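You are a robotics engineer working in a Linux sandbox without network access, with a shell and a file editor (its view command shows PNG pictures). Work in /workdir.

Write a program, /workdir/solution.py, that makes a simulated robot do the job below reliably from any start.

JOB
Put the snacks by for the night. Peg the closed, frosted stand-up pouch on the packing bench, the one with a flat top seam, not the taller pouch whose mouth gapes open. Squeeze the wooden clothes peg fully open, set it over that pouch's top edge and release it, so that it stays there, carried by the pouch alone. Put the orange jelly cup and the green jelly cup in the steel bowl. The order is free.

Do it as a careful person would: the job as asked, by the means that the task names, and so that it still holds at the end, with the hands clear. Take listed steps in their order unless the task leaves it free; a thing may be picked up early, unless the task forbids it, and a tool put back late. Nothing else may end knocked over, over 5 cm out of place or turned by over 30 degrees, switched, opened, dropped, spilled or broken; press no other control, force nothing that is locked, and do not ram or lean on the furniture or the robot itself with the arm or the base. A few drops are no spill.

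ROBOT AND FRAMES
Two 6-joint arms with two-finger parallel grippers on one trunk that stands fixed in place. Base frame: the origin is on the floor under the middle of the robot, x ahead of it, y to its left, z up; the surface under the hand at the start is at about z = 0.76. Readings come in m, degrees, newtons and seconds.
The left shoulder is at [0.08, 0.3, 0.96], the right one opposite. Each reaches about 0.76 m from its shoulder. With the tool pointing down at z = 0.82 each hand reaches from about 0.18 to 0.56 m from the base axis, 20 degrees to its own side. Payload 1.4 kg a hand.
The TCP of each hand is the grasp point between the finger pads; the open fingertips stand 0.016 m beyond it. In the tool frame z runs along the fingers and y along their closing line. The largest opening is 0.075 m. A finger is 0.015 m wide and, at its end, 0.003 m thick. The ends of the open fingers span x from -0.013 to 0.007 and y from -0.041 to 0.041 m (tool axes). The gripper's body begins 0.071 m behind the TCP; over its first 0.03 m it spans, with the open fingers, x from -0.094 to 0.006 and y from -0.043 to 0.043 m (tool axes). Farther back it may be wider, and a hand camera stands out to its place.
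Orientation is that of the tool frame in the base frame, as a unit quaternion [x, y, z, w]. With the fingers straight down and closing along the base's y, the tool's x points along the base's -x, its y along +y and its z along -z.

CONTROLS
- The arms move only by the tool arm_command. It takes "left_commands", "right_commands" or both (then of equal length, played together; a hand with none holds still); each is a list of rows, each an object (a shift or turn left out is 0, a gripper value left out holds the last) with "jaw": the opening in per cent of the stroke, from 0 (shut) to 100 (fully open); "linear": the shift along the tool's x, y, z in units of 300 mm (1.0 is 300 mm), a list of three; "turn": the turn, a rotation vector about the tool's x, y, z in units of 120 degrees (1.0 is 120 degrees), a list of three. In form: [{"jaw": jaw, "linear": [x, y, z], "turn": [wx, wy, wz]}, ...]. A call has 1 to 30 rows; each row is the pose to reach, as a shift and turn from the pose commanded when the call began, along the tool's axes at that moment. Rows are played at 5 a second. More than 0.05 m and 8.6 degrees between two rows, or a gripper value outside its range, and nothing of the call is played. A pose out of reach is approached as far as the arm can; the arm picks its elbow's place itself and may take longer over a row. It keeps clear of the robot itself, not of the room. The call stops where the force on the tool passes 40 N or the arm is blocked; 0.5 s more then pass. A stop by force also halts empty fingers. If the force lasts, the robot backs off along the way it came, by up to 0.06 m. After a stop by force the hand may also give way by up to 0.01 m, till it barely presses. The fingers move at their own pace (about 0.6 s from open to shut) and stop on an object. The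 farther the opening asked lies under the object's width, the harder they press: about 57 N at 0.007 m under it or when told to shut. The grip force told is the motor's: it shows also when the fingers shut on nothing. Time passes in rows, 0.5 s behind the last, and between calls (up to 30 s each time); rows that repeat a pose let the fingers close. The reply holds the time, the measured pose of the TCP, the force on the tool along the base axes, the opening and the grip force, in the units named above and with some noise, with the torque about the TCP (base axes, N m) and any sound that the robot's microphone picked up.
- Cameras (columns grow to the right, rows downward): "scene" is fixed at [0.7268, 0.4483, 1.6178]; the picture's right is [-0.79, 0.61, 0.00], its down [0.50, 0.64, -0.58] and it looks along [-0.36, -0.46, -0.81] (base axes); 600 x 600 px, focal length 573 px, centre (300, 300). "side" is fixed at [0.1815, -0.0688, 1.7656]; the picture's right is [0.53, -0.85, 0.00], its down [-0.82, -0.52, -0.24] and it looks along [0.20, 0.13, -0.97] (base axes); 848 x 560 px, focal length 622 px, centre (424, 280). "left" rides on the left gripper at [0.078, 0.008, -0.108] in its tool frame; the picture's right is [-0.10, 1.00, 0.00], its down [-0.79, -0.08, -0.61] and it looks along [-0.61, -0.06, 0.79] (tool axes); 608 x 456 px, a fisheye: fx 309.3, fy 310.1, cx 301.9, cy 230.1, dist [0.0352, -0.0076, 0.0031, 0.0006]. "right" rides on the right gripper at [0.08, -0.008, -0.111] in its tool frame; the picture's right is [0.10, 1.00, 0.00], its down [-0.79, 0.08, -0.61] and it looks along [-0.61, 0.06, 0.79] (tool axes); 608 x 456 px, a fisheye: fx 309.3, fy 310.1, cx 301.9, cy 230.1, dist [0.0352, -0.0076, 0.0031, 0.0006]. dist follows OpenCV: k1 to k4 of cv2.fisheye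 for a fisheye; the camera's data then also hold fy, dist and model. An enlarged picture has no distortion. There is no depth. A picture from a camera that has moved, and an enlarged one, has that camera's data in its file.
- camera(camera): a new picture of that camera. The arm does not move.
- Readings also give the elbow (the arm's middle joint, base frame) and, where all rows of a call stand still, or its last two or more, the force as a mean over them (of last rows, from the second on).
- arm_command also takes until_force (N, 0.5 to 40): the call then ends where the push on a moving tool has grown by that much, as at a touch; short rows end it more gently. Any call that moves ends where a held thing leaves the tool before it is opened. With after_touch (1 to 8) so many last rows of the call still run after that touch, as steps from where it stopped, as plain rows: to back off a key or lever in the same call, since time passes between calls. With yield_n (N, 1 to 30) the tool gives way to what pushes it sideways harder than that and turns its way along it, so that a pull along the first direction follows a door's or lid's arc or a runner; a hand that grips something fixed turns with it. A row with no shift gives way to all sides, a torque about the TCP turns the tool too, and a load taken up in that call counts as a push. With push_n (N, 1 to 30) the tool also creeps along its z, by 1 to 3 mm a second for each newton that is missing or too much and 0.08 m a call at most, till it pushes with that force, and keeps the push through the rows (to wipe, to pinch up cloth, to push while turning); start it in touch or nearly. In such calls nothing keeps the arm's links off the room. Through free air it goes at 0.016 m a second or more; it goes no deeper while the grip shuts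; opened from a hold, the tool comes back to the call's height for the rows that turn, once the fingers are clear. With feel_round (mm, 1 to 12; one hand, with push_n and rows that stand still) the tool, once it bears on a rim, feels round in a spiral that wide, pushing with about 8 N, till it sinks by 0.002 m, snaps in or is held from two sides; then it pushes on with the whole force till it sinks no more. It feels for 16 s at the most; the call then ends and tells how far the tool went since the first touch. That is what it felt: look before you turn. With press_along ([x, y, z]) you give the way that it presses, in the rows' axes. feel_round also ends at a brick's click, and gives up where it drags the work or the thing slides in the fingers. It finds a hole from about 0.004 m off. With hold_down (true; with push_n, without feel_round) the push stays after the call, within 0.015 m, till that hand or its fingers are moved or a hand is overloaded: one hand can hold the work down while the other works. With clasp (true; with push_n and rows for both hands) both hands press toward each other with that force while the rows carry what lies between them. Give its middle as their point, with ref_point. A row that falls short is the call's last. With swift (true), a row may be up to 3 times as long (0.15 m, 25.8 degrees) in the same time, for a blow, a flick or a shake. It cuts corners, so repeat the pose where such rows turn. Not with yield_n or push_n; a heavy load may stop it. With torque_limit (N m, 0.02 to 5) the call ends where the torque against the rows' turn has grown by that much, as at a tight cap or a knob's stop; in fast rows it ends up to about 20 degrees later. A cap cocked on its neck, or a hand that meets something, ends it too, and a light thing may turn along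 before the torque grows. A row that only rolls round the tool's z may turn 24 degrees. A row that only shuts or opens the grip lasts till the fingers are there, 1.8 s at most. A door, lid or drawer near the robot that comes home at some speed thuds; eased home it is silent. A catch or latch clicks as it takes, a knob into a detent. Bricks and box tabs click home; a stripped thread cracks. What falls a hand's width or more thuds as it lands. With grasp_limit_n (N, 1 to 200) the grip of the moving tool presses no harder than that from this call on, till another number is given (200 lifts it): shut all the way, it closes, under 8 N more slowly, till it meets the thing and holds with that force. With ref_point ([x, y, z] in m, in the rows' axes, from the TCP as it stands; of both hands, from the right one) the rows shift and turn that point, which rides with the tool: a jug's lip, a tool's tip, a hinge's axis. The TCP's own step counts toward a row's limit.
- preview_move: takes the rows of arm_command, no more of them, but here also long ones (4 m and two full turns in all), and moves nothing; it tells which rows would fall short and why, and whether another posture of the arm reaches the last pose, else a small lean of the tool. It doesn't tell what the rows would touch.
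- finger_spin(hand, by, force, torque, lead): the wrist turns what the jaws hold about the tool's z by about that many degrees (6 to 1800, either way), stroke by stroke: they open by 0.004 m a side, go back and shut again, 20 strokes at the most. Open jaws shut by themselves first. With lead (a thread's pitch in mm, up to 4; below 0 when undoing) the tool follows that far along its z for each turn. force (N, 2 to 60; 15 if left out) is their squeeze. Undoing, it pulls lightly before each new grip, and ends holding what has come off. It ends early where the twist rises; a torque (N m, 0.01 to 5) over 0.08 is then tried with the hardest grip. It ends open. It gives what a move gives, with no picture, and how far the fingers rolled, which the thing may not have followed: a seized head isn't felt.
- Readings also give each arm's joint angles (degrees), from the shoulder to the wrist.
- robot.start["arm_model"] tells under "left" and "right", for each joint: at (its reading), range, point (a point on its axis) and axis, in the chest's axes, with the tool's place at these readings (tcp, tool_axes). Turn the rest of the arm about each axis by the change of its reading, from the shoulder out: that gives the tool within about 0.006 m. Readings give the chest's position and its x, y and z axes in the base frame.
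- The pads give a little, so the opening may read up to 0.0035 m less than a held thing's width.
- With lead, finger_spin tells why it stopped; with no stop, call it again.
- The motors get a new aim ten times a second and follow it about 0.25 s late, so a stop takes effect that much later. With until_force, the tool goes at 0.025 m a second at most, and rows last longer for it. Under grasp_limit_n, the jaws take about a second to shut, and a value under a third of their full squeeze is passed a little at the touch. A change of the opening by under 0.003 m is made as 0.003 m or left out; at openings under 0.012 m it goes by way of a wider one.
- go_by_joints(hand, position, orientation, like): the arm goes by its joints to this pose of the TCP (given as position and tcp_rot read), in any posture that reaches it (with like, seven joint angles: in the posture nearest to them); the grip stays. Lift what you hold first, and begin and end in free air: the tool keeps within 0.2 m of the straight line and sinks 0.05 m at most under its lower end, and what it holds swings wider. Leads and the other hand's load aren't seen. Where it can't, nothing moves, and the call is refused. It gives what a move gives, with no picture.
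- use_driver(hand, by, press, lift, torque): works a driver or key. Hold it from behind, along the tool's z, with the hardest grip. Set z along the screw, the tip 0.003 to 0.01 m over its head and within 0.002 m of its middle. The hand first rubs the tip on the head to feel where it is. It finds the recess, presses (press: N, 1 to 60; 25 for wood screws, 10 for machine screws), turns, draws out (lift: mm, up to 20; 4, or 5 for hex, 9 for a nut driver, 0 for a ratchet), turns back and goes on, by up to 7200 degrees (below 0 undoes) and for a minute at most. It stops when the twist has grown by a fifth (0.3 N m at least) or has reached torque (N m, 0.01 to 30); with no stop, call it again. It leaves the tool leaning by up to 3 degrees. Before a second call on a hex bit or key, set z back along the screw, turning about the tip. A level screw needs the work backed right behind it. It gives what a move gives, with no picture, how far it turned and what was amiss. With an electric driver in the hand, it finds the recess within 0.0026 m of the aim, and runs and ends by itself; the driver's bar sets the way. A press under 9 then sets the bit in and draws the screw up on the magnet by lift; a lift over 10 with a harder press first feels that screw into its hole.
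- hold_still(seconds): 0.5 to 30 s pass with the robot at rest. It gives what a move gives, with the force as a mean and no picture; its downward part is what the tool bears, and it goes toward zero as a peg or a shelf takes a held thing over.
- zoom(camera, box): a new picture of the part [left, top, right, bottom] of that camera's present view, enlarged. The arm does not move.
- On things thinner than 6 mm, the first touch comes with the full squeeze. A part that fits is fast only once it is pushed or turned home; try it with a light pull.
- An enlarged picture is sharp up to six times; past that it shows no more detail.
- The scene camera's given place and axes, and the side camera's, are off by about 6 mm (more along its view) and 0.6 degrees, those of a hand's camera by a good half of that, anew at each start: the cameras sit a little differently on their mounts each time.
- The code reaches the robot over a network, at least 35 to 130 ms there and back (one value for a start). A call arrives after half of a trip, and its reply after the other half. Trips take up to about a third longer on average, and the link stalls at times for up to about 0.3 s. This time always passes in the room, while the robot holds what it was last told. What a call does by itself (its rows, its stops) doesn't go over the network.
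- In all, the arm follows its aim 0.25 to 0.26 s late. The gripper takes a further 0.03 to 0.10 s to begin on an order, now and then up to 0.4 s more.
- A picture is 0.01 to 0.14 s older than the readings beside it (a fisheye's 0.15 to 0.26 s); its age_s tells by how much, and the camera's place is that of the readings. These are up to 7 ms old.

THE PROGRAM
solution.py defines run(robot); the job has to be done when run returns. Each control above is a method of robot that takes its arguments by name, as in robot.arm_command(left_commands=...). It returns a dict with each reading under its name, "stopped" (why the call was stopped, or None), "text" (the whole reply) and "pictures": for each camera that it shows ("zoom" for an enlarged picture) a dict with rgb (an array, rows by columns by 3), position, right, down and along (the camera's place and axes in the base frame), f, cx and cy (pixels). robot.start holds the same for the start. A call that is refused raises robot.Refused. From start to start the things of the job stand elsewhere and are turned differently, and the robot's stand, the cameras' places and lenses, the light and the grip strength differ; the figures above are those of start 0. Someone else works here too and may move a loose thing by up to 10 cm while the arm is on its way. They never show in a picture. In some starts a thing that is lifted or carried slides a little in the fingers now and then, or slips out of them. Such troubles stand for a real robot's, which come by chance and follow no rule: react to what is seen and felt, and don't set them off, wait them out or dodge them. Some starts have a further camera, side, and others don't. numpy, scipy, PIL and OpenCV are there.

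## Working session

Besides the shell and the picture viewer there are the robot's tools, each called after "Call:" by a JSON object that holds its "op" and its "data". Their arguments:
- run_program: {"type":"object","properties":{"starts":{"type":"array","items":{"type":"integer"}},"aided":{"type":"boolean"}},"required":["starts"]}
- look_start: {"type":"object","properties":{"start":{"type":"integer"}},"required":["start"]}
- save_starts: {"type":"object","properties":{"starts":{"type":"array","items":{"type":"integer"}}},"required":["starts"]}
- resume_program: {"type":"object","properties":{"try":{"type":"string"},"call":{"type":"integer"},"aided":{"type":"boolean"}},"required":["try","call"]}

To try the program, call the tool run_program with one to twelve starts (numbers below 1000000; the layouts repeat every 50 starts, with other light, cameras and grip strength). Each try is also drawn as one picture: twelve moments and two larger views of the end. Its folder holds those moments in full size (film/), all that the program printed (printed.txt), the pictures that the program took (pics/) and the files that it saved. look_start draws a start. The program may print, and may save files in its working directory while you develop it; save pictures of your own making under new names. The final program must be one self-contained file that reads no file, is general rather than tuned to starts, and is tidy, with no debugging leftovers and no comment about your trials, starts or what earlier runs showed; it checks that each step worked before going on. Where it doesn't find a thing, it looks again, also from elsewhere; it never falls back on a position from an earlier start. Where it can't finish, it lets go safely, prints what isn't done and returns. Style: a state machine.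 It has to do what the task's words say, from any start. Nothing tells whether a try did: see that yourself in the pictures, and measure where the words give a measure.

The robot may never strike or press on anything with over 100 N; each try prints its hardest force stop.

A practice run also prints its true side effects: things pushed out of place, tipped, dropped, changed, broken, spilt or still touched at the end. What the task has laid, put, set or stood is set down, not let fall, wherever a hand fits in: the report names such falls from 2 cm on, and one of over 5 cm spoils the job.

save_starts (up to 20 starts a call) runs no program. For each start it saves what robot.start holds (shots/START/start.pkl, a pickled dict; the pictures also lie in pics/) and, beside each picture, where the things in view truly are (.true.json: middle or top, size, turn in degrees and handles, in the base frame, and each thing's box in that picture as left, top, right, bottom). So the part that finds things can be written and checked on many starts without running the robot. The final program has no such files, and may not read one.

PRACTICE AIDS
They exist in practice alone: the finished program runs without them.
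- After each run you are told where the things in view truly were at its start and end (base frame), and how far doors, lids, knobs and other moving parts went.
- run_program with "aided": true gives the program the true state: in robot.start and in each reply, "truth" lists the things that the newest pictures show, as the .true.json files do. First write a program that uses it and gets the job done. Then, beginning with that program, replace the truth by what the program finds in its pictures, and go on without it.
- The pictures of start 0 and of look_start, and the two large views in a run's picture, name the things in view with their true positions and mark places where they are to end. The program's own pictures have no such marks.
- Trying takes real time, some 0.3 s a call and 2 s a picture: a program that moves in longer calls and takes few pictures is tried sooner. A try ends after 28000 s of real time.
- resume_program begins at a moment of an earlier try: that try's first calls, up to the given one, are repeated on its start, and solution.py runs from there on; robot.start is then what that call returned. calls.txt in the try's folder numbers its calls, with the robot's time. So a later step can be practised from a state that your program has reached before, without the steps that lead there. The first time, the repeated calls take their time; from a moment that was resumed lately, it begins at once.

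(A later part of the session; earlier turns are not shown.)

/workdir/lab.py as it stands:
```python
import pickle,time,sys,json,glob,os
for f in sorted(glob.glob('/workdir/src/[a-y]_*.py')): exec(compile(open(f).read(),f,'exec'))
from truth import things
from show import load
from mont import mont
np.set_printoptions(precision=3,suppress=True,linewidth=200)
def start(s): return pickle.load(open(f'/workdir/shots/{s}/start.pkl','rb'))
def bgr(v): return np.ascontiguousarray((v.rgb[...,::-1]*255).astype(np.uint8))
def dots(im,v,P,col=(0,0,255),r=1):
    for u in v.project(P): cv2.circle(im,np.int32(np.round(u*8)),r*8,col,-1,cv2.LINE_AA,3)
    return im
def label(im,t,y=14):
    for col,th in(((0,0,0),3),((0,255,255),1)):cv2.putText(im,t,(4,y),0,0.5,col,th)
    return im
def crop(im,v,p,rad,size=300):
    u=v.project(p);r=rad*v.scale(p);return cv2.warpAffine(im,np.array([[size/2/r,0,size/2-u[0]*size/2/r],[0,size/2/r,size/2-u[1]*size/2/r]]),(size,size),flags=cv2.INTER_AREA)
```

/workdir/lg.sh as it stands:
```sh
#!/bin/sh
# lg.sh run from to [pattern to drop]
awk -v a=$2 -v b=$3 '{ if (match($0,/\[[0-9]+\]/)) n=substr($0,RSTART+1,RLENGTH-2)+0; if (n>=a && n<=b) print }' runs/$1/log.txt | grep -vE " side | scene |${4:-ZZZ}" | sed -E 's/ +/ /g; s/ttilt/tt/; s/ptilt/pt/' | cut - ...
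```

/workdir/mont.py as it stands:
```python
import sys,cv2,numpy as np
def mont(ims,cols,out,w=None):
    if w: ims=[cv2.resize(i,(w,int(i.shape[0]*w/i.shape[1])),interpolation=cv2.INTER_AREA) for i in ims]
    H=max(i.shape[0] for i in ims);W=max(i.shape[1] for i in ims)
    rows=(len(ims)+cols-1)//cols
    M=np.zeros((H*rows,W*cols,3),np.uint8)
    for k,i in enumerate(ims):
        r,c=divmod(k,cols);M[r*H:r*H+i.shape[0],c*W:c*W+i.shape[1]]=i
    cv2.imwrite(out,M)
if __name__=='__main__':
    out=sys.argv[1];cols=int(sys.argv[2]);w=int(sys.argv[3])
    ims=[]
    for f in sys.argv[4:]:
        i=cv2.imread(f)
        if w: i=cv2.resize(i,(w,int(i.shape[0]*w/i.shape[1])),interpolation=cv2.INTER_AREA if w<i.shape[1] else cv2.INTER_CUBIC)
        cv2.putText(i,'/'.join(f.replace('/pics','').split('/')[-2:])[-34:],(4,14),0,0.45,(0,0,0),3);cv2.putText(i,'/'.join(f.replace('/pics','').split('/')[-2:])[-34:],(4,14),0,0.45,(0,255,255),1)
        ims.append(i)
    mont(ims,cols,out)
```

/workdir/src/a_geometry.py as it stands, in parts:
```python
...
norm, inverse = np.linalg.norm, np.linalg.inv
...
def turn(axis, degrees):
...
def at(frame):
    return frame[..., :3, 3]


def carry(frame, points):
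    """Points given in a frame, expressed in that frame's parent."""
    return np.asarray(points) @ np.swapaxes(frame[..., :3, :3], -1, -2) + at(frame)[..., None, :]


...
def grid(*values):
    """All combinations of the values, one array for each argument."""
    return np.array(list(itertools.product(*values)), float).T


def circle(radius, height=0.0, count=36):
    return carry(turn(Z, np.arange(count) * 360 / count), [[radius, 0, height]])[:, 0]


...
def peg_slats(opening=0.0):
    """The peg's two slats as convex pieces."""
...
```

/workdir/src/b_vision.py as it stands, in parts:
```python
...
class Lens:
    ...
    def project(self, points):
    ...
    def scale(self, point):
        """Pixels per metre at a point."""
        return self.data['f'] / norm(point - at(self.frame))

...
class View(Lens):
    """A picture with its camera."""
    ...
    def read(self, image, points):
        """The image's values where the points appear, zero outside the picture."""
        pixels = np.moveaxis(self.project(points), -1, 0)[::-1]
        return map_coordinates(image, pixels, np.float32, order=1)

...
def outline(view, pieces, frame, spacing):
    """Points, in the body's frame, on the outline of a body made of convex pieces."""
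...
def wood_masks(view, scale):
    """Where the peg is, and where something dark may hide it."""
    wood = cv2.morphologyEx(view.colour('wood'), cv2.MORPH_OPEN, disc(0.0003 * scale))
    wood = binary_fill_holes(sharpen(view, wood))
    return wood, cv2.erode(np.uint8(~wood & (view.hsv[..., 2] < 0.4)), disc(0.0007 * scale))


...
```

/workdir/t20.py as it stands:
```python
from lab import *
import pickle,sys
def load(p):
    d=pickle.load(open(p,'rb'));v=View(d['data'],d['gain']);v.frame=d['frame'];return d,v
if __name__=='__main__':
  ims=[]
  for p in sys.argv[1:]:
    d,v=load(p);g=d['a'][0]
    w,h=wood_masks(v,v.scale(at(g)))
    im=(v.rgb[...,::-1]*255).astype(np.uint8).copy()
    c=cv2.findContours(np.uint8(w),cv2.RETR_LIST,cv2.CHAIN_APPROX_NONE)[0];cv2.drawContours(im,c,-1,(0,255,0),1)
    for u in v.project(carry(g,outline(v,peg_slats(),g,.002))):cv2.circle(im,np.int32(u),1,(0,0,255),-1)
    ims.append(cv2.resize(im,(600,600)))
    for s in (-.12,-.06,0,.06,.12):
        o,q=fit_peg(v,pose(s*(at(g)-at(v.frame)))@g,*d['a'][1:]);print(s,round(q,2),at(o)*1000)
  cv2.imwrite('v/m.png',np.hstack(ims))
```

```bash
cd /workdir; ./lg.sh 053_start0 416 450 'line' 170 | grep -v '#.*pouch' | tail -22; ls runs/053_start0/fit2[89]*_peg_*jpg | tail -6
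```

```text
 fork 0.684
 fork -0.684
[418] t=540.7 TAKE ['peg'] left
 [420] grip right (0.028,) -> 0.028 F=0.0
 [422] #269 right peg q=0.95 at [429.3 -16.5 760.6] err [ 4.3 -5.5 -7.4] yaw 1.0 tt 90 intool [15.2 3.9 70.5] up [-3.4 57.2 -1.4]
 [422] #270 right peg q=0.95 at [429.3 -16.6 760.6] err [ 4.3 -5.6 -7.4] yaw 1.0 tt 90 intool [15.2 3.9 70.4] up [-3.5 57.2 -1.5]
 [424] #271 right peg q=0.97 at [429. -17.6 765.8] err [ 4. -6.6 -2.2] yaw 1.3 tt 90 intool [19.1 -1.4 55.9] up [-8.2 56.7 -1.7]
 [424] #272 right peg q=0.97 at [429. -17.6 765.8] err [ 4. -6.6 -2.2] yaw 1.3 tt 90 intool [19.1 -1.4 55.9] up [-8.2 56.7 -1.7]
 [426] #273 right peg q=0.97 at [432.8 -17.6 761.4] err [ 7.8 -6.6 -6.6] yaw 0.7 tt 90 intool [19. -1.8 32.9] up [-4.3 57.1 2.7]
 [426] #274 right peg q=0.99 at [431.3 -18.5 765.4] err [ 6.3 -7.5 -2.6] yaw 1.0 tt 90 intool [20.3 -1.9 28.8] up [-7.6 56.8 -1.7]
 [428] #275 right peg q=0.96 at [433.7 -16.8 761.5] err [ 8.7 -5.8 -6.5] yaw 0.8 tt 90 intool [15.5 0.4 15.2] up [-3.4 57.2 2.3]
 [428] #276 right peg q=0.96 at [434.3 -16.4 760.8] err [ 9.3 -5.4 -7.2] yaw 0.8 tt 90 intool [14.7 0.5 15.9] up [-3.6 57.1 2.7]
 [430] #277 right peg q=0.98 at [434.2 -16.4 761.1] err [ 9.2 -5.4 -6.9] yaw 0.7 tt 90 intool [15.4 0.1 15.8] up [-3.6 57.1 2.9]
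 [430] #278 right peg q=0.98 at [434.2 -16.4 761.2] err [ 9.2 -5.4 -6.8] yaw 0.7 tt 90 intool [15.4 0.1 15.7] up [-3.6 57.1 2.9]
 [432] grip right (0, 200) -> 0.011 F=56.7
[433] t=566.2 HAND_OVER ['peg'] right
 [436] grip left (0.026,) -> 0.0248 F=0.0
 [438] #279 left peg q=0.56 at [410.8 70.4 893. ] err [-9.2 -3.6 1. ] yaw -3.1 tt 96 intool [ -2.4 -16.3 75.4] up [-55.3 -14. 5. ]
 [441] #280 left peg q=0.56 at [413.6 56.6 889.5] err [ -6.4 -17.4 -2.5] yaw 12.5 tt 96 intool [ 2.6 -2.8 73.1] up [-54.8 -13.8 9.6]
 [447] #281 left peg q=0.28 at [429.1 26.5 892.6] err [ 5.1 -40.5 10.6] yaw 11.5 tt 96 intool [-9.7 12.5 58. ] up [-49.3 -24.6 15.6]
hand_over: the peg is not to be seen in the hand
[447] t=590.9 RECOVER ['peg'] right
runs/053_start0/fit280_left_peg_0.56.jpg
runs/053_start0/fit281_left_peg_0.28.jpg
runs/053_start0/fit284_left_peg_0.85.jpg
runs/053_start0/fit285_left_peg_0.72.jpg
runs/053_start0/fit286_left_peg_0.30.jpg
```

```bash
cd /workdir; python3 mont.py v/m.png 4 350 runs/053_start0/fit231_*jpg runs/053_start0/fit232_*jpg runs/053_start0/fit279_*jpg runs/053_start0/fit281_*jpg
```

```text
(no output)
```

View /workdir/v/m.png

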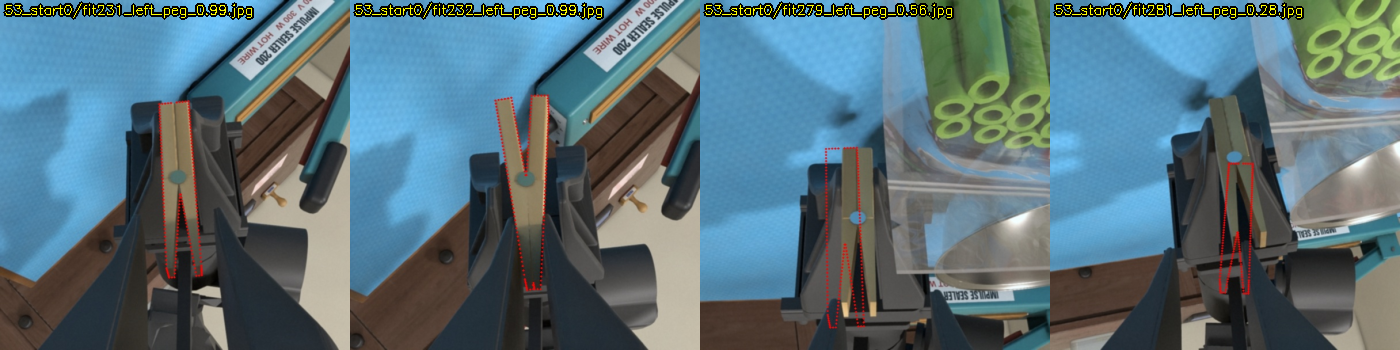

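```bash
cd /workdir; cat > t32.py <<'E'
from t20 import *
ims=[]
for p in sys.argv[1:]:
    d,v=load(p);g=d['a'][0]
    w,h=wood_masks(v,v.scale(at(g)))
    im=(v.rgb[...,::-1]*255).astype(np.uint8).copy()
    c=cv2.findContours(np.uint8(w),cv2.RETR_LIST,cv2.CHAIN_APPROX_NONE)[0];cv2.drawContours(im,c,-1,(255,255,0),1)
    im[h>0]=im[h>0]*0.6+np.array([60,0,60])
    for u in v.project(carry(g,outline(v,peg_slats(),g,.002))):cv2.circle(im,np.int32(u),1,(0,0,255),-1)
    ims.append(cv2.resize(im,(500,500)))
    print(p,d['a'][1:],v.rgb.shape)
cv2.imwrite('v/m.png',np.hstack(ims))
E
python3 t32.py runs/053_start0/fit{279,280,281}.pkl
```

```text
runs/053_start0/fit279.pkl ((0.004, 0.008, 0.004, 2, 4, 3),) (608, 608, 3)
runs/053_start0/fit280.pkl ((0.004, 0.008, 0.004, 2, 4, 3),) (608, 608, 3)
runs/053_start0/fit281.pkl ((0.004, 0.008, 0.004, 2, 4, 3),) (608, 608, 3)
```

View /workdir/v/m.png

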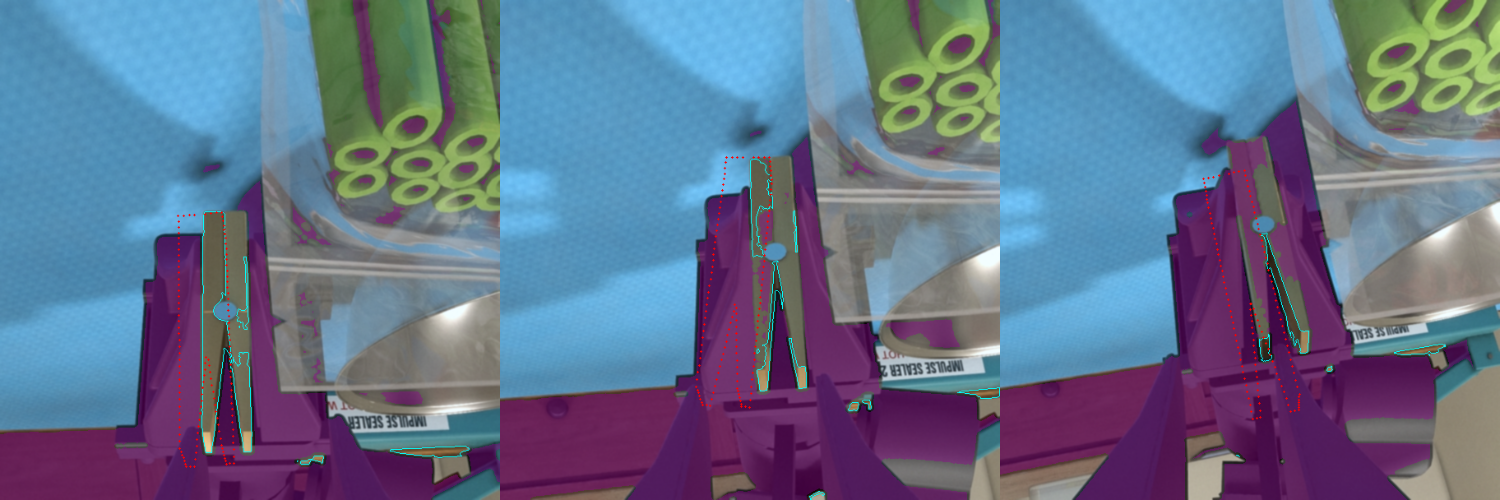

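```bash
cd /workdir; cat > t33.py <<'E'
from t20 import *
import glob
d,v=load('runs/053_start0/fit281.pkl')
s=608/500
for (x,y) in [(1240,160),(1258,160),(1248,200),(1272,200),(1262,270),(1290,280),(1215,250),(1310,230)]:
    print(v.hsv[int(y*s),int((x-1000)*s)].round(2), v.rgb[int(y*s),int((x-1000)*s)].round(2))
print(d['gain'])
rows=[]
for p in sorted(glob.glob('runs/05[3-9]*/fit*.pkl')):
    try: d=pickle.load(open(p,'rb'))
    except Exception: continue
    if d['f']!='fit_peg' or d['out'][1]<0.7 or d['tool'] is None: continue
    if hash(p)%3: continue
    v=View(d['data'],d['gain']);v.frame=d['frame'];g=d['out'][0]
    op=d['a'][2] if len(d['a'])>2 else 0
    face=np.sign(carry(inverse(g),[at(v.frame)])[0,1])*0.005
    out=[]
    for side in (1,-1):
        pts=carry(g,carry(turn(Y,-side*op/2),grid(np.linspace(-0.008,0.03,14),[face],[0.0038*side]).T))
        out.append([np.median(v.read(v.hsv[...,k],pts)) for k in range(3)])
    rows.append((p,np.array(out)))
import collections
by=collections.defaultdict(list)
for p,o in rows: by[p.split('/')[1]].append(o)
np.set_printoptions(precision=2,suppress=True)
for r,o in by.items():
    o=np.concatenate(o);print(r,len(o),'hue',np.percentile(o[:,0],[2,50,98]),'sat',np.percentile(o[:,1],[2,50,98]),'val',np.percentile(o[:,2],[2,50,98]))
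E
python3 t33.py
```

```text
[72.03  0.18  0.34] [0.33 0.34 0.28]
[91.36  0.15  0.39] [0.36 0.39 0.33]
[68.72  0.18  0.35] [0.34 0.35 0.28]
[83.57  0.14  0.42] [0.39 0.42 0.36]
[67.78  0.19  0.35] [0.34 0.35 0.28]
[81.56  0.19  0.4 ] [0.38 0.4  0.33]
[32.81  0.04  0.19] [0.19 0.19 0.19]
[206.24   0.26   0.11] [0.08 0.09 0.11]
[0.954 1.    1.036]
053_start0 46 hue [34.09 37.49 47.79] sat [0.26 0.4  0.49] val [0.45 0.54 0.69]
053_start14 26 hue [35.84 38.52 42.79] sat [0.28 0.37 0.41] val [0.27 0.49 0.52]
053_start2 42 hue [34.3  37.78 41.84] sat [0.3  0.39 0.49] val [0.35 0.43 0.6 ]
053_start5 36 hue [37.94 42.05 47.98] sat [0.24 0.32 0.37] val [0.36 0.4  0.46]
059_start0 4 hue [34.81 36.46 38.25] sat [0.39 0.44 0.49] val [0.59 0.71 0.76]
059_start16 14 hue [34.48 36.33 75.81] sat [0.26 0.4  0.42] val [0.32 0.47 0.58]
059_start4 46 hue [36.79 40.68 45.27] sat [0.3  0.35 0.43] val [0.28 0.44 0.57]
```

```bash
cd /workdir; cat mouth.py | head -30; python3 mouth.py 059_start16 | head -60; for i in $(ls shots | sort -n); do ls shots/$i/pics | grep -q side || echo -n "$i "; done; echo; ls shots | sort -n | tr '\n' ' '
```

```text
import sys,re
# compact view of the seating: per dab (seen y, seen z | true y, true z | height by readings)
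for run in sys.argv[1:]:
  L=open(f'runs/{run}/log.txt').read().split('\n');o=run;cur=''
  num=lambda s:[float(x) for x in s.split()]
  for l in L:
    m=re.search(r'\[(\d+)\] see_mouth \[(.*?)\] tip (\S+) lean (\S+) skew (\S+) w=(\S+)(?: \| pivot est \[(.*?)\] true \[(.*?)\] jaw (\S+) ptilt (\S+))?',l)
    if m:
        e=num(m[2]);cur=f'{e[1]:.1f},{e[2]:.1f}'
        if m[7]: t=num(m[8]);p=num(m[7]);cur+=f'|{t[1]-p[1]+e[1]:.1f},{t[2]:.0f}'+(f' pt{m[10]}' if m[10]!='0' else '')
        elif 'SOFT' in l:cur+=' SOFT'
        last=m
    elif ' dab ' in l:
        h=num(re.search(r'-> \[(.*?)\]',l)[1])[2];E=float(l.split()[-1]);o+=f' ({cur}|{h-E if st else h-900:.1f})'
    elif re.search(r'FEEL|STRADDLE|LET_GO',l):
        st='STRADDLE' in l;o+='\n'+re.sub(r' t=\S+| \[\'.*','',l)+f' x{num(last[2])[0]:.0f} tip{last[3]} lean{last[4]} skew{last[5]} w{last[6]}'
    elif re.search(r'grip \w+ \(0, (28|14|6)\)',l):o+=' '+l.split('->')[1]
    elif re.match('[a-z_]+:',l):o+='\n'+l
  print(o)
059_start16
[103] FEEL_EDGE x-25 tip4.0 lean-0.7 skew-0.3 w0.0075 (2.3,5.6|1.4,5|19.0) (4.3,5.2|3.7,5|18.7) (4.4,0.6|4.3,1|14.3) (6.2,4.2|5.4,4|17.3) (5.4,1.5|5.3,1|14.8) (5.7,1.0|5.7,1 pt1|14.4) (5.3,1.1|4.9,1|14.5) (6.2,0.9|5.7,1|14.1) (7.3,0.8|7.9,1|13.9) (4.6,1.0|5.8,0 pt1|14.3) (6.6,3.4|6.6,3|15.8) (5.0,1.2|6.9,0 pt1|14.3) (5.5,1.0|7.1,0 pt1|14.2) (6.7,1.0|8.2,0 pt1|14.2) (5.6,0.9|8.6,0 pt2|14.3)
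[134] STRADDLE x-18 tip6.9 lean1.3 skew-0.6 w0.0075 (-1.0,-9.9|0.2,-10|-10.4) (-1.7,-2.1|-1.7,-2|-2.9)
[139] LET_GO x-21 tip3.9 lean-0.6 skew-0.2 w0.0075  0.0078 F=28.4  0.0081 F=17.4  0.0096 F=6.5

0 1 2 3 4 5 6 7 8 9 10 11 12 13 14 15 16 17 18 19 
```

```bash
cd /workdir; python3 mouth.py 059_start4 | head -12 | cut -c1-700; ./lg.sh 059_start4 120 162 'pouch q' 150 | grep -E 'see_mouth|line|STOP' | sed -E 's/tip.*w=/w=/; s/\| pivot.*//' | tr '\n' ';' | cut -c1-1800; grep -c 'left the tool' runs/059_start4/calls.txt; grep -n 'not in the\|left the tool' runs/059_start4/log.txt | cut -c1-120 | head; grep -l 'left the tool' runs/0[0-5]*/log.txt | tr '\n' ' '
```

```text
059_start4
[64] FEEL_EDGE x44 tip-0.1 lean0.2 skew-0.3 w0.0059 (1.4,10.2|2.0,13|28.5) (4.9,7.3|6.4,11|26.4) (4.9,6.1|6.3,10|25.6) (5.6,5.7|7.1,10|25.8) (6.5,5.8|8.5,9|24.9) (5.3,2.8|6.3,6|21.7)
feel_edge: the peg has slid in the fingers
[95] FEEL_EDGE x46 tip0.3 lean5.3 skew-0.5 w0.0059 (5.5,7.7|6.9,11|24.7) (6.0,8.0|7.6,11|24.7) (5.9,7.6|8.4,11|24.3) (4.7,5.7|6.9,8|22.4) (5.9,4.5|7.5,7|21.2) (5.6,6.4|7.4,9|22.4) (7.0,2.2|9.0,5|18.9) (6.2,3.7|8.3,4|18.4) (6.3,0.8|7.5,2|16.4) (6.3,-0.4|7.5,1|15.2) (7.0,0.1|7.5,3|16.2) (5.7,-3.3|7.0,0|13.6) (6.4,-1.5|8.3,1|14.7)
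feel_edge: the peg has slid in the fingers
[139] FEEL_EDGE x46 tip-0.6 lean2.2 skew0.3 w0.0059 (3.2,7.4|3.3,9|24.1) (5.4,6.8|5.0,7|21.9) (5.3,7.0|5.5,8|23.0) (5.9,5.7|5.6,6|20.8) (6.6,5.1|5.6,6|20.8) (6.5,1.9|5.6,2|17.2) (6.2,2.7|5.7,2|17.2) (6.2,0.4|6.4,0|15.0) (6.1,0.2|6.4,0|15.2)
feel_edge: the peg has slid in the fingers
recover: the right arm stopped: stopped in row 7 (right hand): the held thing left the tool; the commanded pose is now the measured one
take: the peg is not in the left hand
 [120] see_mouth [44.9 5.7 -3.3] w=0.0059 ; [122] see_mouth [45. 6.4 -1.5] w=0.0059 ; [124] line right left [-9.8 -0.1 -7.4 -0. -1.1 -0.1] F=[-2.5, -1.0, -3.8] w=0.0059; [132] see_mouth [64.7 2. 50.9] w=0.0059 ; [133] line right left [ 0.5 -0.3 -0.1 -0.1 -0.2 -0.1] F=[0.9, 0.4, 2.1] w=0.0059; [135] see_mouth [47.3 1.8 22.8] w=0.0059 ; [136] line right left [-0.9 1. -1.6 0.3 -0.2 0.1] F=[3.8, 2.1, 1.6] w=0.0059; [138] see_mouth [45.9 6.3 10.4] w=0.0059 ; [139] line right left [-1.1 -1.5 -0.5 0.1 -0.1 -0.2] F=[4.7, 2.7, 0.3] w=0.0059; [140] see_mouth [44.3 5.8 9.9] w=0.0059 ; [142] see_mouth [45.2 3.2 7.4] w=0.0059 ; [144] see_mouth [43.9 5.4 6.8] w=0.0059 ; [146] see_mouth [43.9 5.3 7. ] w=0.0059 ; [148] see_mouth [45.3 5.9 5.7] w=0.0059 ; [150] see_mouth [45.3 6.6 5.1] w=0.0059 ; [152] see_mouth [45.8 6.5 1.9] w=0.0059 ; [154] see_mouth [46.5 6.2 2.7] w=0.0059 ; [156] see_mouth [46. 6.2 0.4] w=0.0059 ; [158] see_mouth [45.2 6.1 0.2] w=0.0059 ; [160] line right left [-10.6 -2. -4.8 0.3 -1.1 -0.2] F=[0.8, 0.0, -3.5] w=0.0059; STOP stopped in row 7 (right hand): the held thing left the tool; the commanded pose is now the measured one;
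0
260:   STOP stopped in row 7 (right hand): the held thing left the tool; the commanded pose is now the measured one
262:recover: the right arm stopped: stopped in row 7 (right hand): the held thing left the tool; the commanded pose is n
839:   STOP stopped in row 5 (left hand): the held thing left the tool; the commanded pose is now the measured one
841:take: the peg is not in the left hand
runs/009_start0/log.txt runs/053_start14/log.txt runs/059_start4/log.txt 
```

Call:
{"op": "save_starts", "data": {"starts": [50,51,52,53,54,55,56,57,58,59,60,61]}}

```text
shots/50: start.pkl, pics/000_scene.true.json, pics/000_right.true.json, pics/000_left.true.json, pics/000_side.true.json
shots/51: start.pkl, pics/000_scene.true.json, pics/000_right.true.json, pics/000_left.true.json, pics/000_side.true.json
shots/52: start.pkl, pics/000_scene.true.json, pics/000_right.true.json, pics/000_left.true.json, pics/000_side.true.json
shots/53: start.pkl, pics/000_scene.true.json, pics/000_right.true.json, pics/000_left.true.json, pics/000_side.true.json
shots/54: start.pkl, pics/000_scene.true.json, pics/000_right.true.json, pics/000_left.true.json, pics/000_side.true.json
shots/55: start.pkl, pics/000_scene.true.json, pics/000_right.true.json, pics/000_left.true.json, pics/000_side.true.json
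shots/56: start.pkl, pics/000_scene.true.json, pics/000_right.true.json, pics/000_left.true.json, pics/000_side.true.json
shots/57: start.pkl, pics/000_scene.true.json, pics/000_right.true.json, pics/000_left.true.json, pics/000_side.true.json
shots/58: start.pkl, pics/000_scene.true.json, pics/000_right.true.json, pics/000_left.true.json, pics/000_side.true.json
shots/59: start.pkl, pics/000_scene.true.json, pics/000_right.true.json, pics/000_left.true.json, pics/000_side.true.json
shots/60: start.pkl, pics/000_scene.true.json, pics/000_right.true.json, pics/000_left.true.json, pics/000_side.true.json
shots/61: start.pkl, pics/000_scene.true.json, pics/000_right.true.json, pics/000_left.true.json, pics/000_side.true.json
```

```bash
cd /workdir; cat e17.py e18.py | cut -c1-170; cat exp.sh; for r in 054_start0 055_start0 056_start3 057_start0 058_start0; do echo == $r; ls runs/$r | head -5 | tr '\n' ' '; grep -h 'grip' runs/$r/log.txt 2>/dev/null | sed -E 's/ +/ /g' | head -30 | tr '\n' ';' | cut -c1-900; done
```

```text
def run(robot):
    link = Link(robot); arm = link.arms['left']
    f = open('log.txt', 'w', buffering=1)
    M = tail_grip(40) @ MOUTH; tip = lambda: at(arm.tool @ M)
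    F = [0, 2, 3]
    def stroke(change, h, n, ease, swing, **kw):
        aim = arm.solve(arm.command)[0]
        spots = at(arm.frames(aim + np.r_[np.zeros((1, 6)), 0.1 * np.eye(6)[F]])[-1] @ M)
        turns = np.eye(6)[F].T @ inverse((spots[1:] - spots[0]).T / 0.1)
        goal, up, sw = aim + turns @ change, turns @ UP, swing * np.eye(6)[0]
        s = np.arange(1, n + 1) / n
        s = np.sin(s * np.pi / 2) if ease else s
        path = [aim + h / 2 * up, aim + h * up, goal + h * up + sw, goal + h * up + sw, goal + h * up, *[goal + h * (1 - k) * up for k in s]]
        arm.play(arm.frames(np.array(path))[-1], **kw)
    rng = np.random.default_rng(0)
    arm.follow([HOME])
    for q in ([27.8, 14, 75, 55, 102.6, 22.7], [15.8, 32, 50, 58, 70, -25.8]):
        arm.follow([np.array(q)]); print('at', tip() * 1000, file=f)
        rad = (tip() - [0.06, 0.3, 0]) * [1, 1, 0]; rad /= norm(rad); A = np.array([rad, np.cross(UP, rad), UP])
        for h, n, ease, swing in ((0.02, 8, 0, 1), (0.02, 3, 0, 1), (0.012, 10, 0, 1), (0.02, 8, 1, 1), (0.02, 8, 0, 0)):
            total, out = np.zeros(3), []
            for k in range(11):
                want = rng.uniform(-0.002, 0.002, 3) * (k < 10)
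                stroke(want - total, h, n, ease, swing); total = want
                out.append(A @ (tip() - total) * 1000)
            out = np.array(out); out -= out[1:].mean(0)
            print(h, n, ease, swing, 'sd', out[1:].std(0).round(2).tolist(), 'first', out[0], '\n   z', out[1:, 2], file=f)
def run(robot):
    link = Link(robot); arm = link.arms['right']
    f = open('log.txt', 'w', buffering=1)
    M = tail_grip(40) @ MOUTH; tip = lambda: at(arm.tool @ M)
    F = [0, 2, 3]
    def basis():
        aim = arm.solve(arm.command)[0]
        spots = at(arm.frames(aim + np.r_[np.zeros((1, 6)), 0.1 * np.eye(6)[F]])[-1] @ M)
        return aim, np.eye(6)[F].T @ inverse((spots[1:] - spots[0]).T / 0.1)
    def stroke(change, h, n, **kw):
        aim, turns = basis()
        goal, up, sw = aim + turns @ change, turns @ UP, 0.8 * np.eye(6)[0]
        path = np.r_[np.linspace(aim, aim + h * up, n + 1)[1:], np.linspace(aim + h * up, goal + h * up + sw, 4)[1:], np.linspace(goal + h * up + sw, goal + h * up, 4)[1:
        arm.play(arm.frames(path)[-1], **kw)
    def step(d, **kw):
        aim, turns = basis()
        arm.play([arm.frames(aim - d * turns @ UP)[-1]], **kw)
    rng = np.random.default_rng(0)
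    arm.follow([HOME])
    for q in ([27.8, 14, 75, 55, 102.6, 22.7], [15.8, 32, 50, 58, 70, -25.8]):
        arm.follow([np.array(q)]); print('at', tip() * 1000, file=f)
        rad = (tip() - [0.06, -0.3, 0]) * [1, 1, 0]; rad /= norm(rad); A = np.array([rad, np.cross(UP, rad), UP])
        for d, n, kw in ((0.001, 9, {}), (0.001, 9, dict(until_force=30)), (0.0015, 6, dict(until_force=30))):
            total, out, ends = np.zeros(3), [], []
            print(d, kw, file=f)
            for k in range(6):
                want = rng.uniform(-0.002, 0.002, 3)
                stroke(want - total, 0.014, 8, **kw); total = want
                out.append(A @ (tip() - total) * 1000); P = [tip()]; j2 = [link.readings['right_joint angles'][1]]
                for j in range(n):
                    step(d, **kw); total = total - d * UP; P.append(tip()); j2.append(link.readings['right_joint angles'][1])
                P = (np.array(P) - P[0]) @ A.T * 1000
                print('  dz', -np.diff(P[:, 2]), 'rad', P[:, 0].min().round(1), P[:, 0].max().round(1), 'tan', P[:, 1].min().round(1), P[:, 1].max().round(1), 'j2', j2[0]
            print('  stroke sd', np.std(out, 0).round(2).tolist(), file=f)
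#!/bin/sh
cd /workdir; cat src/[a-e]_*.py exp_head.py $1 > solution.py
== 054_start0
calls.txt film film.png log.txt pics == 055_start0
calls.txt film film.png log.txt pics == 056_start3
calls.txt film film.png log.txt pics == 057_start0
calls.txt film film.png log.txt pics == 058_start0
calls.txt film film.png log.txt pics 
```

```bash
cd /workdir; for r in 053_start0 053_start2 053_start5 053_start14 05[0-2]_start*; do r=${r#runs/}; [ -f runs/$r/log.txt ] || continue; echo == $r; awk '/HAND_OVER/{f=1} f' runs/$r/log.txt | grep -E 'grip (left|right) \(0[,)]|LET_GO|^let_go' | sed -E 's/ +/ /g; s/grip //' | head -12 | tr '\n' ';' | cut -c1-600; echo; done
```

```text
== 053_start0
 [171] left (0,) -> 0.0077 F=57.1; [173] left (0, 28) -> 0.008 F=30.4;[281] t=327.6 LET_GO ['peg'] left; [282] left (0, 14) -> 0.0085 F=15.9; [283] left (0, 6) -> 0.011 F=8.7; [284] left (0,) -> 0.0075 F=57.0; [285] left (0, 28) -> 0.0077 F=30.9;let_go: the seam is not between the peg's jaws; [328] right (0, 200) -> 0.011 F=56.8; [342] left (0,) -> 0.011 F=56.8; [344] left (0, 28) -> 0.008 F=30.4; [398] right (0, 200) -> 0.011 F=56.6;

== 053_start2
 [278] right (0, 200) -> 0.0092 F=54.8; [301] left (0,) -> 0.0081 F=55.3; [303] left (0, 28) -> 0.0083 F=29.5;[408] t=532.0 LET_GO ['peg'] left; [409] left (0, 14) -> 0.0049 F=17.0; [410] left (0, 6) -> 0.0055 F=8.1;

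== 053_start5
 [155] left (0,) -> 0.0094 F=54.0; [157] left (0, 28) -> 0.009 F=29.3;[226] t=270.3 LET_GO ['peg'] left; [227] left (0, 14) -> 0.0101 F=17.2; [228] left (0, 6) -> 0.0113 F=7.9; [229] left (0,) -> 0.0086 F=53.8; [230] left (0, 28) -> 0.0086 F=29.0;let_go: the seam is not between the peg's jaws; [276] right (0, 200) -> 0.0 F=39.7; [303] right (0, 200) -> 0.0 F=39.8;

== 053_start14
 [202] left (0,) -> 0.009 F=53.6; [204] left (0, 28) -> 0.0086 F=29.0;[280] t=311.8 LET_GO ['peg'] left; [281] left (0, 14) -> 0.0097 F=18.1; [282] left (0, 6) -> 0.0101 F=7.3;
bash: [: runs/052_start0/log.txt: binary operator expected
```

```bash
cd /workdir; cat exp_head.py | head -30; sed -n 43,50p runs/059_start4/calls.txt | cut -c1-200; sed -n 48,52p runs/059_start0/calls.txt | cut -c1-200
cat > e19.py <<'E'
import numpy as np
from scipy.spatial.transform import Rotation as R
MODE = open('/workdir/mode.txt').read().split()
def run(robot):
    taker = MODE[0]; giver = 'left' if taker == 'right' else 'right'
    st = {}
    def grip(h, w, f):
        r = robot.arm_command(**{f'{h}_commands': [{'jaw': 100 * w / 0.075}] * 3}, grasp_limit_n=f); st['r'] = r
        show(f'{h} {w} {f}', 'thud' in r['text'])
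    def show(txt, thud=False):
        r = st['r']; p = robot.camera(camera=taker)
        j = [t for t in p['truth'] if t['name'] == 'clothes peg jaw']
        Rm = R.from_quat(r[f'{taker}_tcp_rot']).as_matrix()
        loc = (np.array(j[0]['pivot']) - r[f'{taker}_position']) @ Rm * 1000 if j else np.zeros(3)
        print(txt, 'w', r[f'{taker}_width'], r[f'{giver}_width'], 'F', r[f'{taker}_grasp_force'], r[f'{giver}_grasp_force'], 'pivot', loc.round(0), 'tcp', np.round(np.array(r[f'{taker}_position']) * 1000, 1), j and j[0]['now'], 'THUD' * thud)
    st['r'] = robot.hold_still(seconds=0.5); show('start')
    for s in MODE[1:]:
        h, w, f = s.split(',')
        grip(taker if h == 't' else giver, float(w), float(f))
E
cp e19.py solution.py; echo "right g,0,8 t,0,200 g,0.03,200" > mode.txt
```

```text
np.set_printoptions(precision=1, suppress=True, linewidth=200)
def T(o, name): return [t for t in o.get('truth', []) if t['name'].startswith(name)]
def tool_of(o, n): return pose(o[n+'_position'], Rotation.from_quat(o[n+'_tcp_rot']).as_matrix())
def rel(robot, o, n, d, k=1, **kw):
    R = tool_of(o, n)[:3, :3]; v = R.T @ np.array(d)
    return robot.arm_command(**{n+'_commands': [{'linear': list(v*(i+1)/k/0.3)} for i in range(k)]}, **kw)
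class Fake:
    def __init__(s, r):
        s.r = r; s.Refused = r.Refused; s.start = dict(r.start); s.start['pictures'] = {}
        for c in ('side', 'scene', 'left', 'right'):
            try: s.start['pictures'][c] = r.camera(camera=c)['pictures'][c]
            except r.Refused: pass
    def __getattr__(s, k):
        f = getattr(s.r, k)
        def g(**kw):
            o = f(**kw)
            if o.get('truth') and o.get('pictures'): s.last = o
            if o.get('stopped'): print('STOP', o['stopped'])
            if 'heard' in o.get('text', ''): print('SOUND')
            return o
        return g
import pickle
class Probe:
    def __init__(s, robot, run):
        s.robot = Fake(robot); s.job = Job(s.robot); s.L = s.job.link
        d = pickle.load(open(f'/workdir/runs/{run}/state.pkl', 'rb')); s.L.offsets, s.L.gains, s.pouch, s.grip = d['offsets'], d['gains'], d['pouch'], d['grip']
        s.arm = s.job.arms[d['arm']]; s.R = s.arm.tool[:3, :3]; s.P0 = s.pouch.copy()
    def see(s, tag=''):
        arm = s.arm
43 53.7 s zoom
44 55.2 s arm_command
45 55.3 s zoom
46 56.8 s arm_command
47 58.2 s arm_command
48 59.8 s arm_command
49 59.9 s zoom
50 63.5 s arm_command
48 68.6 s arm_command
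49 68.7 s zoom
50 70.4 s arm_command
51 71.8 s arm_command
52 73.6 s arm_command
```

Call:
{"op": "resume_program", "data": {"try": "059_start4", "call": 44, "aided": true}}

```text
start 4: the program ran to its end; ended at 60 s after 8 calls; force stops 0; side effects: peg was dropped, not set down; picture: runs/061_start4/film.png
truly, at the start (base frame, m): clothes peg jaw middle [0.404, -0.055, 0.769], turned to -0.0 degrees (shut 0.0, open 12.0); clothes peg middle [0.402, -0.06, 0.763], turned 71.0 degrees; green wafer roll pouch middle [0.537, 0.041, 0.84], turned -139.0 degrees; jelly cup middle [0.416, 0.087, 0.771], turned -106.0 degrees; steel mixing bowl middle [0.702, -0.278, 0.805], turned -27.0 degrees; jelly cup middle [0.507, -0.241, 0.771], turned 6.0 degrees; memo pad middle [0.629, 0.23, 0.764], turned -110.0 degrees; sealer timer dial middle [0.611, -0.465, 0.791], turned to 0.0 degrees (shut 0.0, open 240.0); clear wrapper middle [0.671, 0.261, 0.76], its own corners [[0.638, 0.299, 0.76], [0.63, 0.23, 0.76], [0.705, 0.222, 0.76], [0.712, 0.291, 0.76]], 100% lying open; sealer arm middle [0.763, -0.47, 0.902], turned to -0.0 degrees (shut 0.0, open 20.0); heat sealer middle [0.78, -0.47, 0.809], turned -90.0 degrees; tea carton flap middle [0.777, 0.112, 0.768], turned to 52.0 degrees (shut 0.0, open 88.0)
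truly, at the end (base frame, m): clothes peg jaw middle [0.373, -0.051, 0.765], turned to -0.0 degrees (shut 0.0, open 12.0); clothes peg middle [0.38, -0.047, 0.765], turned 160.0 degrees; green wafer roll pouch middle [0.537, 0.041, 0.84], turned -139.0 degrees; jelly cup middle [0.416, 0.087, 0.771], turned -106.0 degrees; steel mixing bowl middle [0.702, -0.278, 0.805], turned -27.0 degrees; jelly cup middle [0.507, -0.241, 0.771], turned 6.0 degrees; memo pad middle [0.629, 0.23, 0.764], turned -110.0 degrees; clear wrapper middle [0.671, 0.261, 0.76], its own corners [[0.638, 0.299, 0.76], [0.63, 0.23, 0.76], [0.705, 0.222, 0.76], [0.712, 0.291, 0.76]], 100% lying open; tea carton flap middle [0.777, 0.112, 0.768], turned to 52.0 degrees (shut 0.0, open 88.0)
truly, parts that move: clothes peg jaw turns from 0 (shut) to 12 (open) degrees: -0 at the start, -0 to 12 on the way, -0 at the end; sealer timer dial turns from 0 (shut) to 240 (open) degrees: 0 at the start, 0 to 0 on the way, 0 at the end; sealer arm turns from 0 (shut) to 20 (open) degrees: -0 at the start, -0 to -0 on the way, -0 at the end; tea carton flap turns from 0 (shut) to 88 (open) degrees: 52 at the start, 52 to 52 on the way, 52 at the end
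start w 0.0263 0.009 F 0.0 51.1 pivot [10. -0. 33.] tcp [397.5 -43.1 930.8] -0.0 
left 0.0 8.0 w 0.0263 0.0098 F 0.0 10.8 pivot [ 9. -1. 33.] tcp [397.5 -43.1 930.8] -0.0 
right 0.0 200.0 w 0.0045 0.0095 F 51.0 8.3 pivot [18. -4. 45.] tcp [397.5 -43.2 930.8] 12.0 THUD
left 0.03 200.0 w 0.0 0.0297 F 35.8 0.1 pivot [  81. -137.   46.] tcp [397.6 -43.2 930.8] -0.0
```

```bash
cd /workdir; echo "right t,0,10 g,0.03,200 t,0,18 t,0,30 t,0,200" > mode.txt
```

```text
(no output)
```

Call:
{"op": "resume_program", "data": {"try": "059_start4", "call": 44, "aided": true}}

```text
start 4: the program ran to its end; ended at 65 s after 12 calls; force stops 0; side effects: peg is still touched; peg jaw is still touched; picture: runs/062_start4/film.png
truly, at the start (base frame, m): clothes peg jaw middle [0.404, -0.055, 0.769], turned to -0.0 degrees (shut 0.0, open 12.0); clothes peg middle [0.402, -0.06, 0.763], turned 71.0 degrees; green wafer roll pouch middle [0.537, 0.041, 0.84], turned -139.0 degrees; jelly cup middle [0.416, 0.087, 0.771], turned -106.0 degrees; steel mixing bowl middle [0.702, -0.278, 0.805], turned -27.0 degrees; jelly cup middle [0.507, -0.241, 0.771], turned 6.0 degrees; memo pad middle [0.629, 0.23, 0.764], turned -110.0 degrees; sealer timer dial middle [0.611, -0.465, 0.791], turned to 0.0 degrees (shut 0.0, open 240.0); clear wrapper middle [0.671, 0.261, 0.76], its own corners [[0.638, 0.299, 0.76], [0.63, 0.23, 0.76], [0.705, 0.222, 0.76], [0.712, 0.291, 0.76]], 100% lying open; sealer arm middle [0.763, -0.47, 0.902], turned to -0.0 degrees (shut 0.0, open 20.0); heat sealer middle [0.78, -0.47, 0.809], turned -90.0 degrees; tea carton flap middle [0.777, 0.112, 0.768], turned to 52.0 degrees (shut 0.0, open 88.0)
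truly, at the end (base frame, m): clothes peg jaw middle [0.378, 0.006, 0.904], turned to 12.0 degrees (shut 0.0, open 12.0); clothes peg middle [0.383, 0.0, 0.901], turned 120.0 degrees; green wafer roll pouch middle [0.537, 0.041, 0.84], turned -139.0 degrees; jelly cup middle [0.416, 0.087, 0.771], turned -106.0 degrees; steel mixing bowl middle [0.702, -0.278, 0.805], turned -27.0 degrees; jelly cup middle [0.507, -0.241, 0.771], turned 6.0 degrees; memo pad middle [0.629, 0.23, 0.764], turned -110.0 degrees; clear wrapper middle [0.671, 0.261, 0.76], its own corners [[0.638, 0.299, 0.76], [0.63, 0.23, 0.76], [0.705, 0.222, 0.76], [0.712, 0.291, 0.76]], 100% lying open; tea carton flap middle [0.777, 0.112, 0.768], turned to 52.0 degrees (shut 0.0, open 88.0)
truly, parts that move: clothes peg jaw turns from 0 (shut) to 12 (open) degrees: -0 at the start, -0 to 12 on the way, 12 at the end; sealer timer dial turns from 0 (shut) to 240 (open) degrees: 0 at the start, 0 to 0 on the way, 0 at the end; sealer arm turns from 0 (shut) to 20 (open) degrees: -0 at the start, -0 to -0 on the way, -0 at the end; tea carton flap turns from 0 (shut) to 88 (open) degrees: 52 at the start, 52 to 52 on the way, 52 at the end
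start w 0.0263 0.009 F 0.0 51.1 pivot [10. -0. 33.] tcp [397.5 -43.1 930.8] -0.0 
right 0.0 10.0 w 0.0118 0.009 F 7.3 50.8 pivot [10. -1. 32.] tcp [396.9 -42.6 931.5] 0.0 
left 0.03 200.0 w 0.0118 0.0302 F 6.3 0.0 pivot [10. -1. 32.] tcp [396.9 -42.6 931.5] 0.2 
right 0.0 18.0 w 0.0039 0.0302 F 20.8 0.1 pivot [23. -3. 49.] tcp [397.5 -43.  930.8] 12.0 THUD
right 0.0 30.0 w 0.0039 0.0302 F 29.7 0.1 pivot [23. -3. 49.] tcp [397.8 -43.3 930.9] 12.0 
right 0.0 200.0 w 0.0036 0.0302 F 51.3 0.1 pivot [23. -3. 49.] tcp [397.7 -43.2 930.9] 12.0
```

```bash
cd /workdir; echo "right t,0,10 g,0.03,200 t,0,200 t,0,28 t,0,14 t,0,6 t,0,200" > mode.txt
```

```text
(no output)
```

Call:
{"op": "resume_program", "data": {"try": "059_start4", "call": 44, "aided": true}}

```text
start 4: the program ran to its end; ended at 67 s after 16 calls; force stops 0; side effects: peg is still touched; peg jaw is still touched; picture: runs/063_start4/film.png
truly, at the start (base frame, m): clothes peg jaw middle [0.404, -0.055, 0.769], turned to -0.0 degrees (shut 0.0, open 12.0); clothes peg middle [0.402, -0.06, 0.763], turned 71.0 degrees; green wafer roll pouch middle [0.537, 0.041, 0.84], turned -139.0 degrees; jelly cup middle [0.416, 0.087, 0.771], turned -106.0 degrees; steel mixing bowl middle [0.702, -0.278, 0.805], turned -27.0 degrees; jelly cup middle [0.507, -0.241, 0.771], turned 6.0 degrees; memo pad middle [0.629, 0.23, 0.764], turned -110.0 degrees; sealer timer dial middle [0.611, -0.465, 0.791], turned to 0.0 degrees (shut 0.0, open 240.0); clear wrapper middle [0.671, 0.261, 0.76], its own corners [[0.638, 0.299, 0.76], [0.63, 0.23, 0.76], [0.705, 0.222, 0.76], [0.712, 0.291, 0.76]], 100% lying open; sealer arm middle [0.763, -0.47, 0.902], turned to -0.0 degrees (shut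 0.0, open 20.0); heat sealer middle [0.78, -0.47, 0.809], turned -90.0 degrees; tea carton flap middle [0.777, 0.112, 0.768], turned to 52.0 degrees (shut 0.0, open 88.0)
truly, at the end (base frame, m): clothes peg jaw middle [0.379, 0.004, 0.905], turned to 12.0 degrees (shut 0.0, open 12.0); clothes peg middle [0.383, -0.002, 0.902], turned 120.0 degrees; green wafer roll pouch middle [0.537, 0.041, 0.84], turned -139.0 degrees; jelly cup middle [0.416, 0.087, 0.771], turned -106.0 degrees; steel mixing bowl middle [0.702, -0.278, 0.805], turned -27.0 degrees; jelly cup middle [0.507, -0.241, 0.771], turned 6.0 degrees; memo pad middle [0.629, 0.23, 0.764], turned -110.0 degrees; clear wrapper middle [0.671, 0.261, 0.76], its own corners [[0.638, 0.299, 0.76], [0.63, 0.23, 0.76], [0.705, 0.222, 0.76], [0.712, 0.291, 0.76]], 100% lying open; tea carton flap middle [0.777, 0.112, 0.768], turned to 52.0 degrees (shut 0.0, open 88.0)
truly, parts that move: clothes peg jaw turns from 0 (shut) to 12 (open) degrees: -0 at the start, -0 to 12 on the way, 12 at the end; sealer timer dial turns from 0 (shut) to 240 (open) degrees: 0 at the start, 0 to 0 on the way, 0 at the end; sealer arm turns from 0 (shut) to 20 (open) degrees: -0 at the start, -0 to -0 on the way, -0 at the end; tea carton flap turns from 0 (shut) to 88 (open) degrees: 52 at the start, 52 to 52 on the way, 52 at the end
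start w 0.0263 0.009 F 0.0 51.1 pivot [10. -0. 33.] tcp [397.5 -43.1 930.8] -0.0 
right 0.0 10.0 w 0.0118 0.009 F 7.3 50.8 pivot [10. -1. 32.] tcp [396.9 -42.6 931.5] 0.0 
left 0.03 200.0 w 0.0118 0.0302 F 6.3 0.0 pivot [10. -1. 32.] tcp [396.9 -42.6 931.5] 0.2 
right 0.0 200.0 w 0.0042 0.0302 F 51.0 0.1 pivot [21. -3. 47.] tcp [395.5 -43.7 929.6] 12.0 THUD
right 0.0 28.0 w 0.0045 0.0302 F 27.1 0.1 pivot [21. -3. 48.] tcp [397.4 -43.  931. ] 12.0 
right 0.0 14.0 w 0.0048 0.0302 F 16.4 0.1 pivot [21. -4. 47.] tcp [396.6 -42.9 930.7] 12.0 
right 0.0 6.0 w 0.0053 0.0302 F 7.5 0.0 pivot [21. -3. 47.] tcp [396.1 -43.1 930.4] 11.6 
right 0.0 200.0 w 0.0042 0.0302 F 50.4 0.1 pivot [21. -3. 47.] tcp [396.1 -43.1 930.5] 12.0
```

```bash
cd /workdir; echo "left t,0,10 g,0.03,200 t,0,18 t,0,200 t,0,28 t,0,14 t,0,6 t,0,200" > mode.txt
```

```text
(no output)
```

Call:
{"op": "resume_program", "data": {"try": "059_start0", "call": 48, "aided": true}}

```text
start 0: the program ran to its end; ended at 81 s after 18 calls; force stops 0; side effects: peg is still touched; peg jaw is still touched; picture: runs/064_start0/film.png
truly, at the start (base frame, m): clothes peg jaw middle [0.34, 0.041, 0.769], turned to -0.0 degrees (shut 0.0, open 12.0); clothes peg middle [0.34, 0.036, 0.763], turned 86.0 degrees; green wafer roll pouch middle [0.479, 0.111, 0.84], turned -2.0 degrees; jelly cup middle [0.464, 0.33, 0.771], turned -63.0 degrees; steel mixing bowl middle [0.628, -0.046, 0.805], turned 6.0 degrees; jelly cup middle [0.389, -0.115, 0.771], turned -42.0 degrees; sealer timer dial middle [0.561, -0.365, 0.791], turned to 0.0 degrees (shut 0.0, open 240.0); memo pad middle [0.579, 0.33, 0.764], turned -110.0 degrees; clear wrapper middle [0.621, 0.361, 0.76], its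 own corners [[0.588, 0.399, 0.76], [0.58, 0.33, 0.76], [0.655, 0.322, 0.76], [0.662, 0.391, 0.76]], 100% lying open; sealer arm middle [0.713, -0.37, 0.902], turned to -0.0 degrees (shut 0.0, open 20.0); heat sealer middle [0.73, -0.37, 0.809], turned -90.0 degrees; tea carton flap middle [0.727, 0.212, 0.768], turned to 52.0 degrees (shut 0.0, open 88.0); foil tea packet middle [0.795, 0.217, 0.77], turned 94.0 degrees; tea carton middle [0.793, 0.217, 0.772], turned 94.0 degrees
truly, at the end (base frame, m): clothes peg jaw middle [0.363, -0.187, 0.911], turned to 12.0 degrees (shut 0.0, open 12.0); clothes peg middle [0.367, -0.181, 0.91], turned -136.0 degrees; green wafer roll pouch middle [0.479, 0.111, 0.84], turned -2.0 degrees; jelly cup middle [0.464, 0.33, 0.771], turned -63.0 degrees; steel mixing bowl middle [0.628, -0.046, 0.805], turned 6.0 degrees; jelly cup middle [0.389, -0.115, 0.771], turned -42.0 degrees; sealer timer dial middle [0.561, -0.365, 0.791], turned to 0.0 degrees (shut 0.0, open 240.0); sealer arm middle [0.713, -0.37, 0.902], turned to -0.0 degrees (shut 0.0, open 20.0); heat sealer middle [0.73, -0.37, 0.809], turned -90.0 degrees
truly, parts that move: clothes peg jaw turns from 0 (shut) to 12 (open) degrees: -0 at the start, -0 to 12 on the way, 12 at the end; sealer timer dial turns from 0 (shut) to 240 (open) degrees: 0 at the start, 0 to 0 on the way, 0 at the end; sealer arm turns from 0 (shut) to 20 (open) degrees: -0 at the start, -0 to -0 on the way, -0 at the end; tea carton flap turns from 0 (shut) to 88 (open) degrees: 52 at the start, 52 to 52 on the way, 52 at the end
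start w 0.0265 0.009 F 0.0 57.5 pivot [18.  7. 22.] tcp [ 380.1 -174.7  936.5] -0.0 
left 0.0 10.0 w 0.0135 0.009 F 12.0 56.6 pivot [18.  3. 23.] tcp [ 381.3 -173.4  935.7] 0.0 
right 0.03 200.0 w 0.0103 0.03 F 12.8 0.1 pivot [18.  4. 23.] tcp [ 381.1 -173.5  935.8] 3.7 
left 0.0 18.0 w 0.009 0.03 F 19.9 0.0 pivot [18.  3. 23.] tcp [ 380.9 -173.8  936.2] 8.7 THUD
left 0.0 200.0 w 0.008 0.03 F 57.2 0.2 pivot [18.  4. 23.] tcp [ 380.4 -174.2  936.1] 12.0 
left 0.0 28.0 w 0.0085 0.03 F 30.6 0.1 pivot [18.  3. 23.] tcp [ 380.6 -174.1  936.1] 12.0 
left 0.0 14.0 w 0.0095 0.03 F 18.2 0.0 pivot [18.  4. 23.] tcp [ 380.1 -174.6  936.2] 6.4 
left 0.0 6.0 w 0.011 0.03 F 9.0 0.1 pivot [18.  5. 22.] tcp [ 380.  -174.7  936.2] 1.4 
left 0.0 200.0 w 0.008 0.03 F 57.0 0.2 pivot [18.  4. 23.] tcp [ 380.2 -174.6  936.2] 12.0 THUD
```

```bash
cd /workdir; python3 - <<'E'
s=open('e19.py').read()
s=s.replace("        h, w, f = s.split(',')\n","""        h, w, f = s.split(',')
        if h == 'm':
            st['r'] = robot.arm_command(**{f'{taker}_commands': [{'linear': [float(w) / 300, 0, float(f) / 300]}] * 3}); show(s); continue
""")
open('e19.py','w').write(s)
E
cp e19.py solution.py; echo "right m,6,-5 t,0,10 g,0.03,200 t,0,200 t,0,6 t,0,200" > mode.txt
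```

```text
(no output)
```

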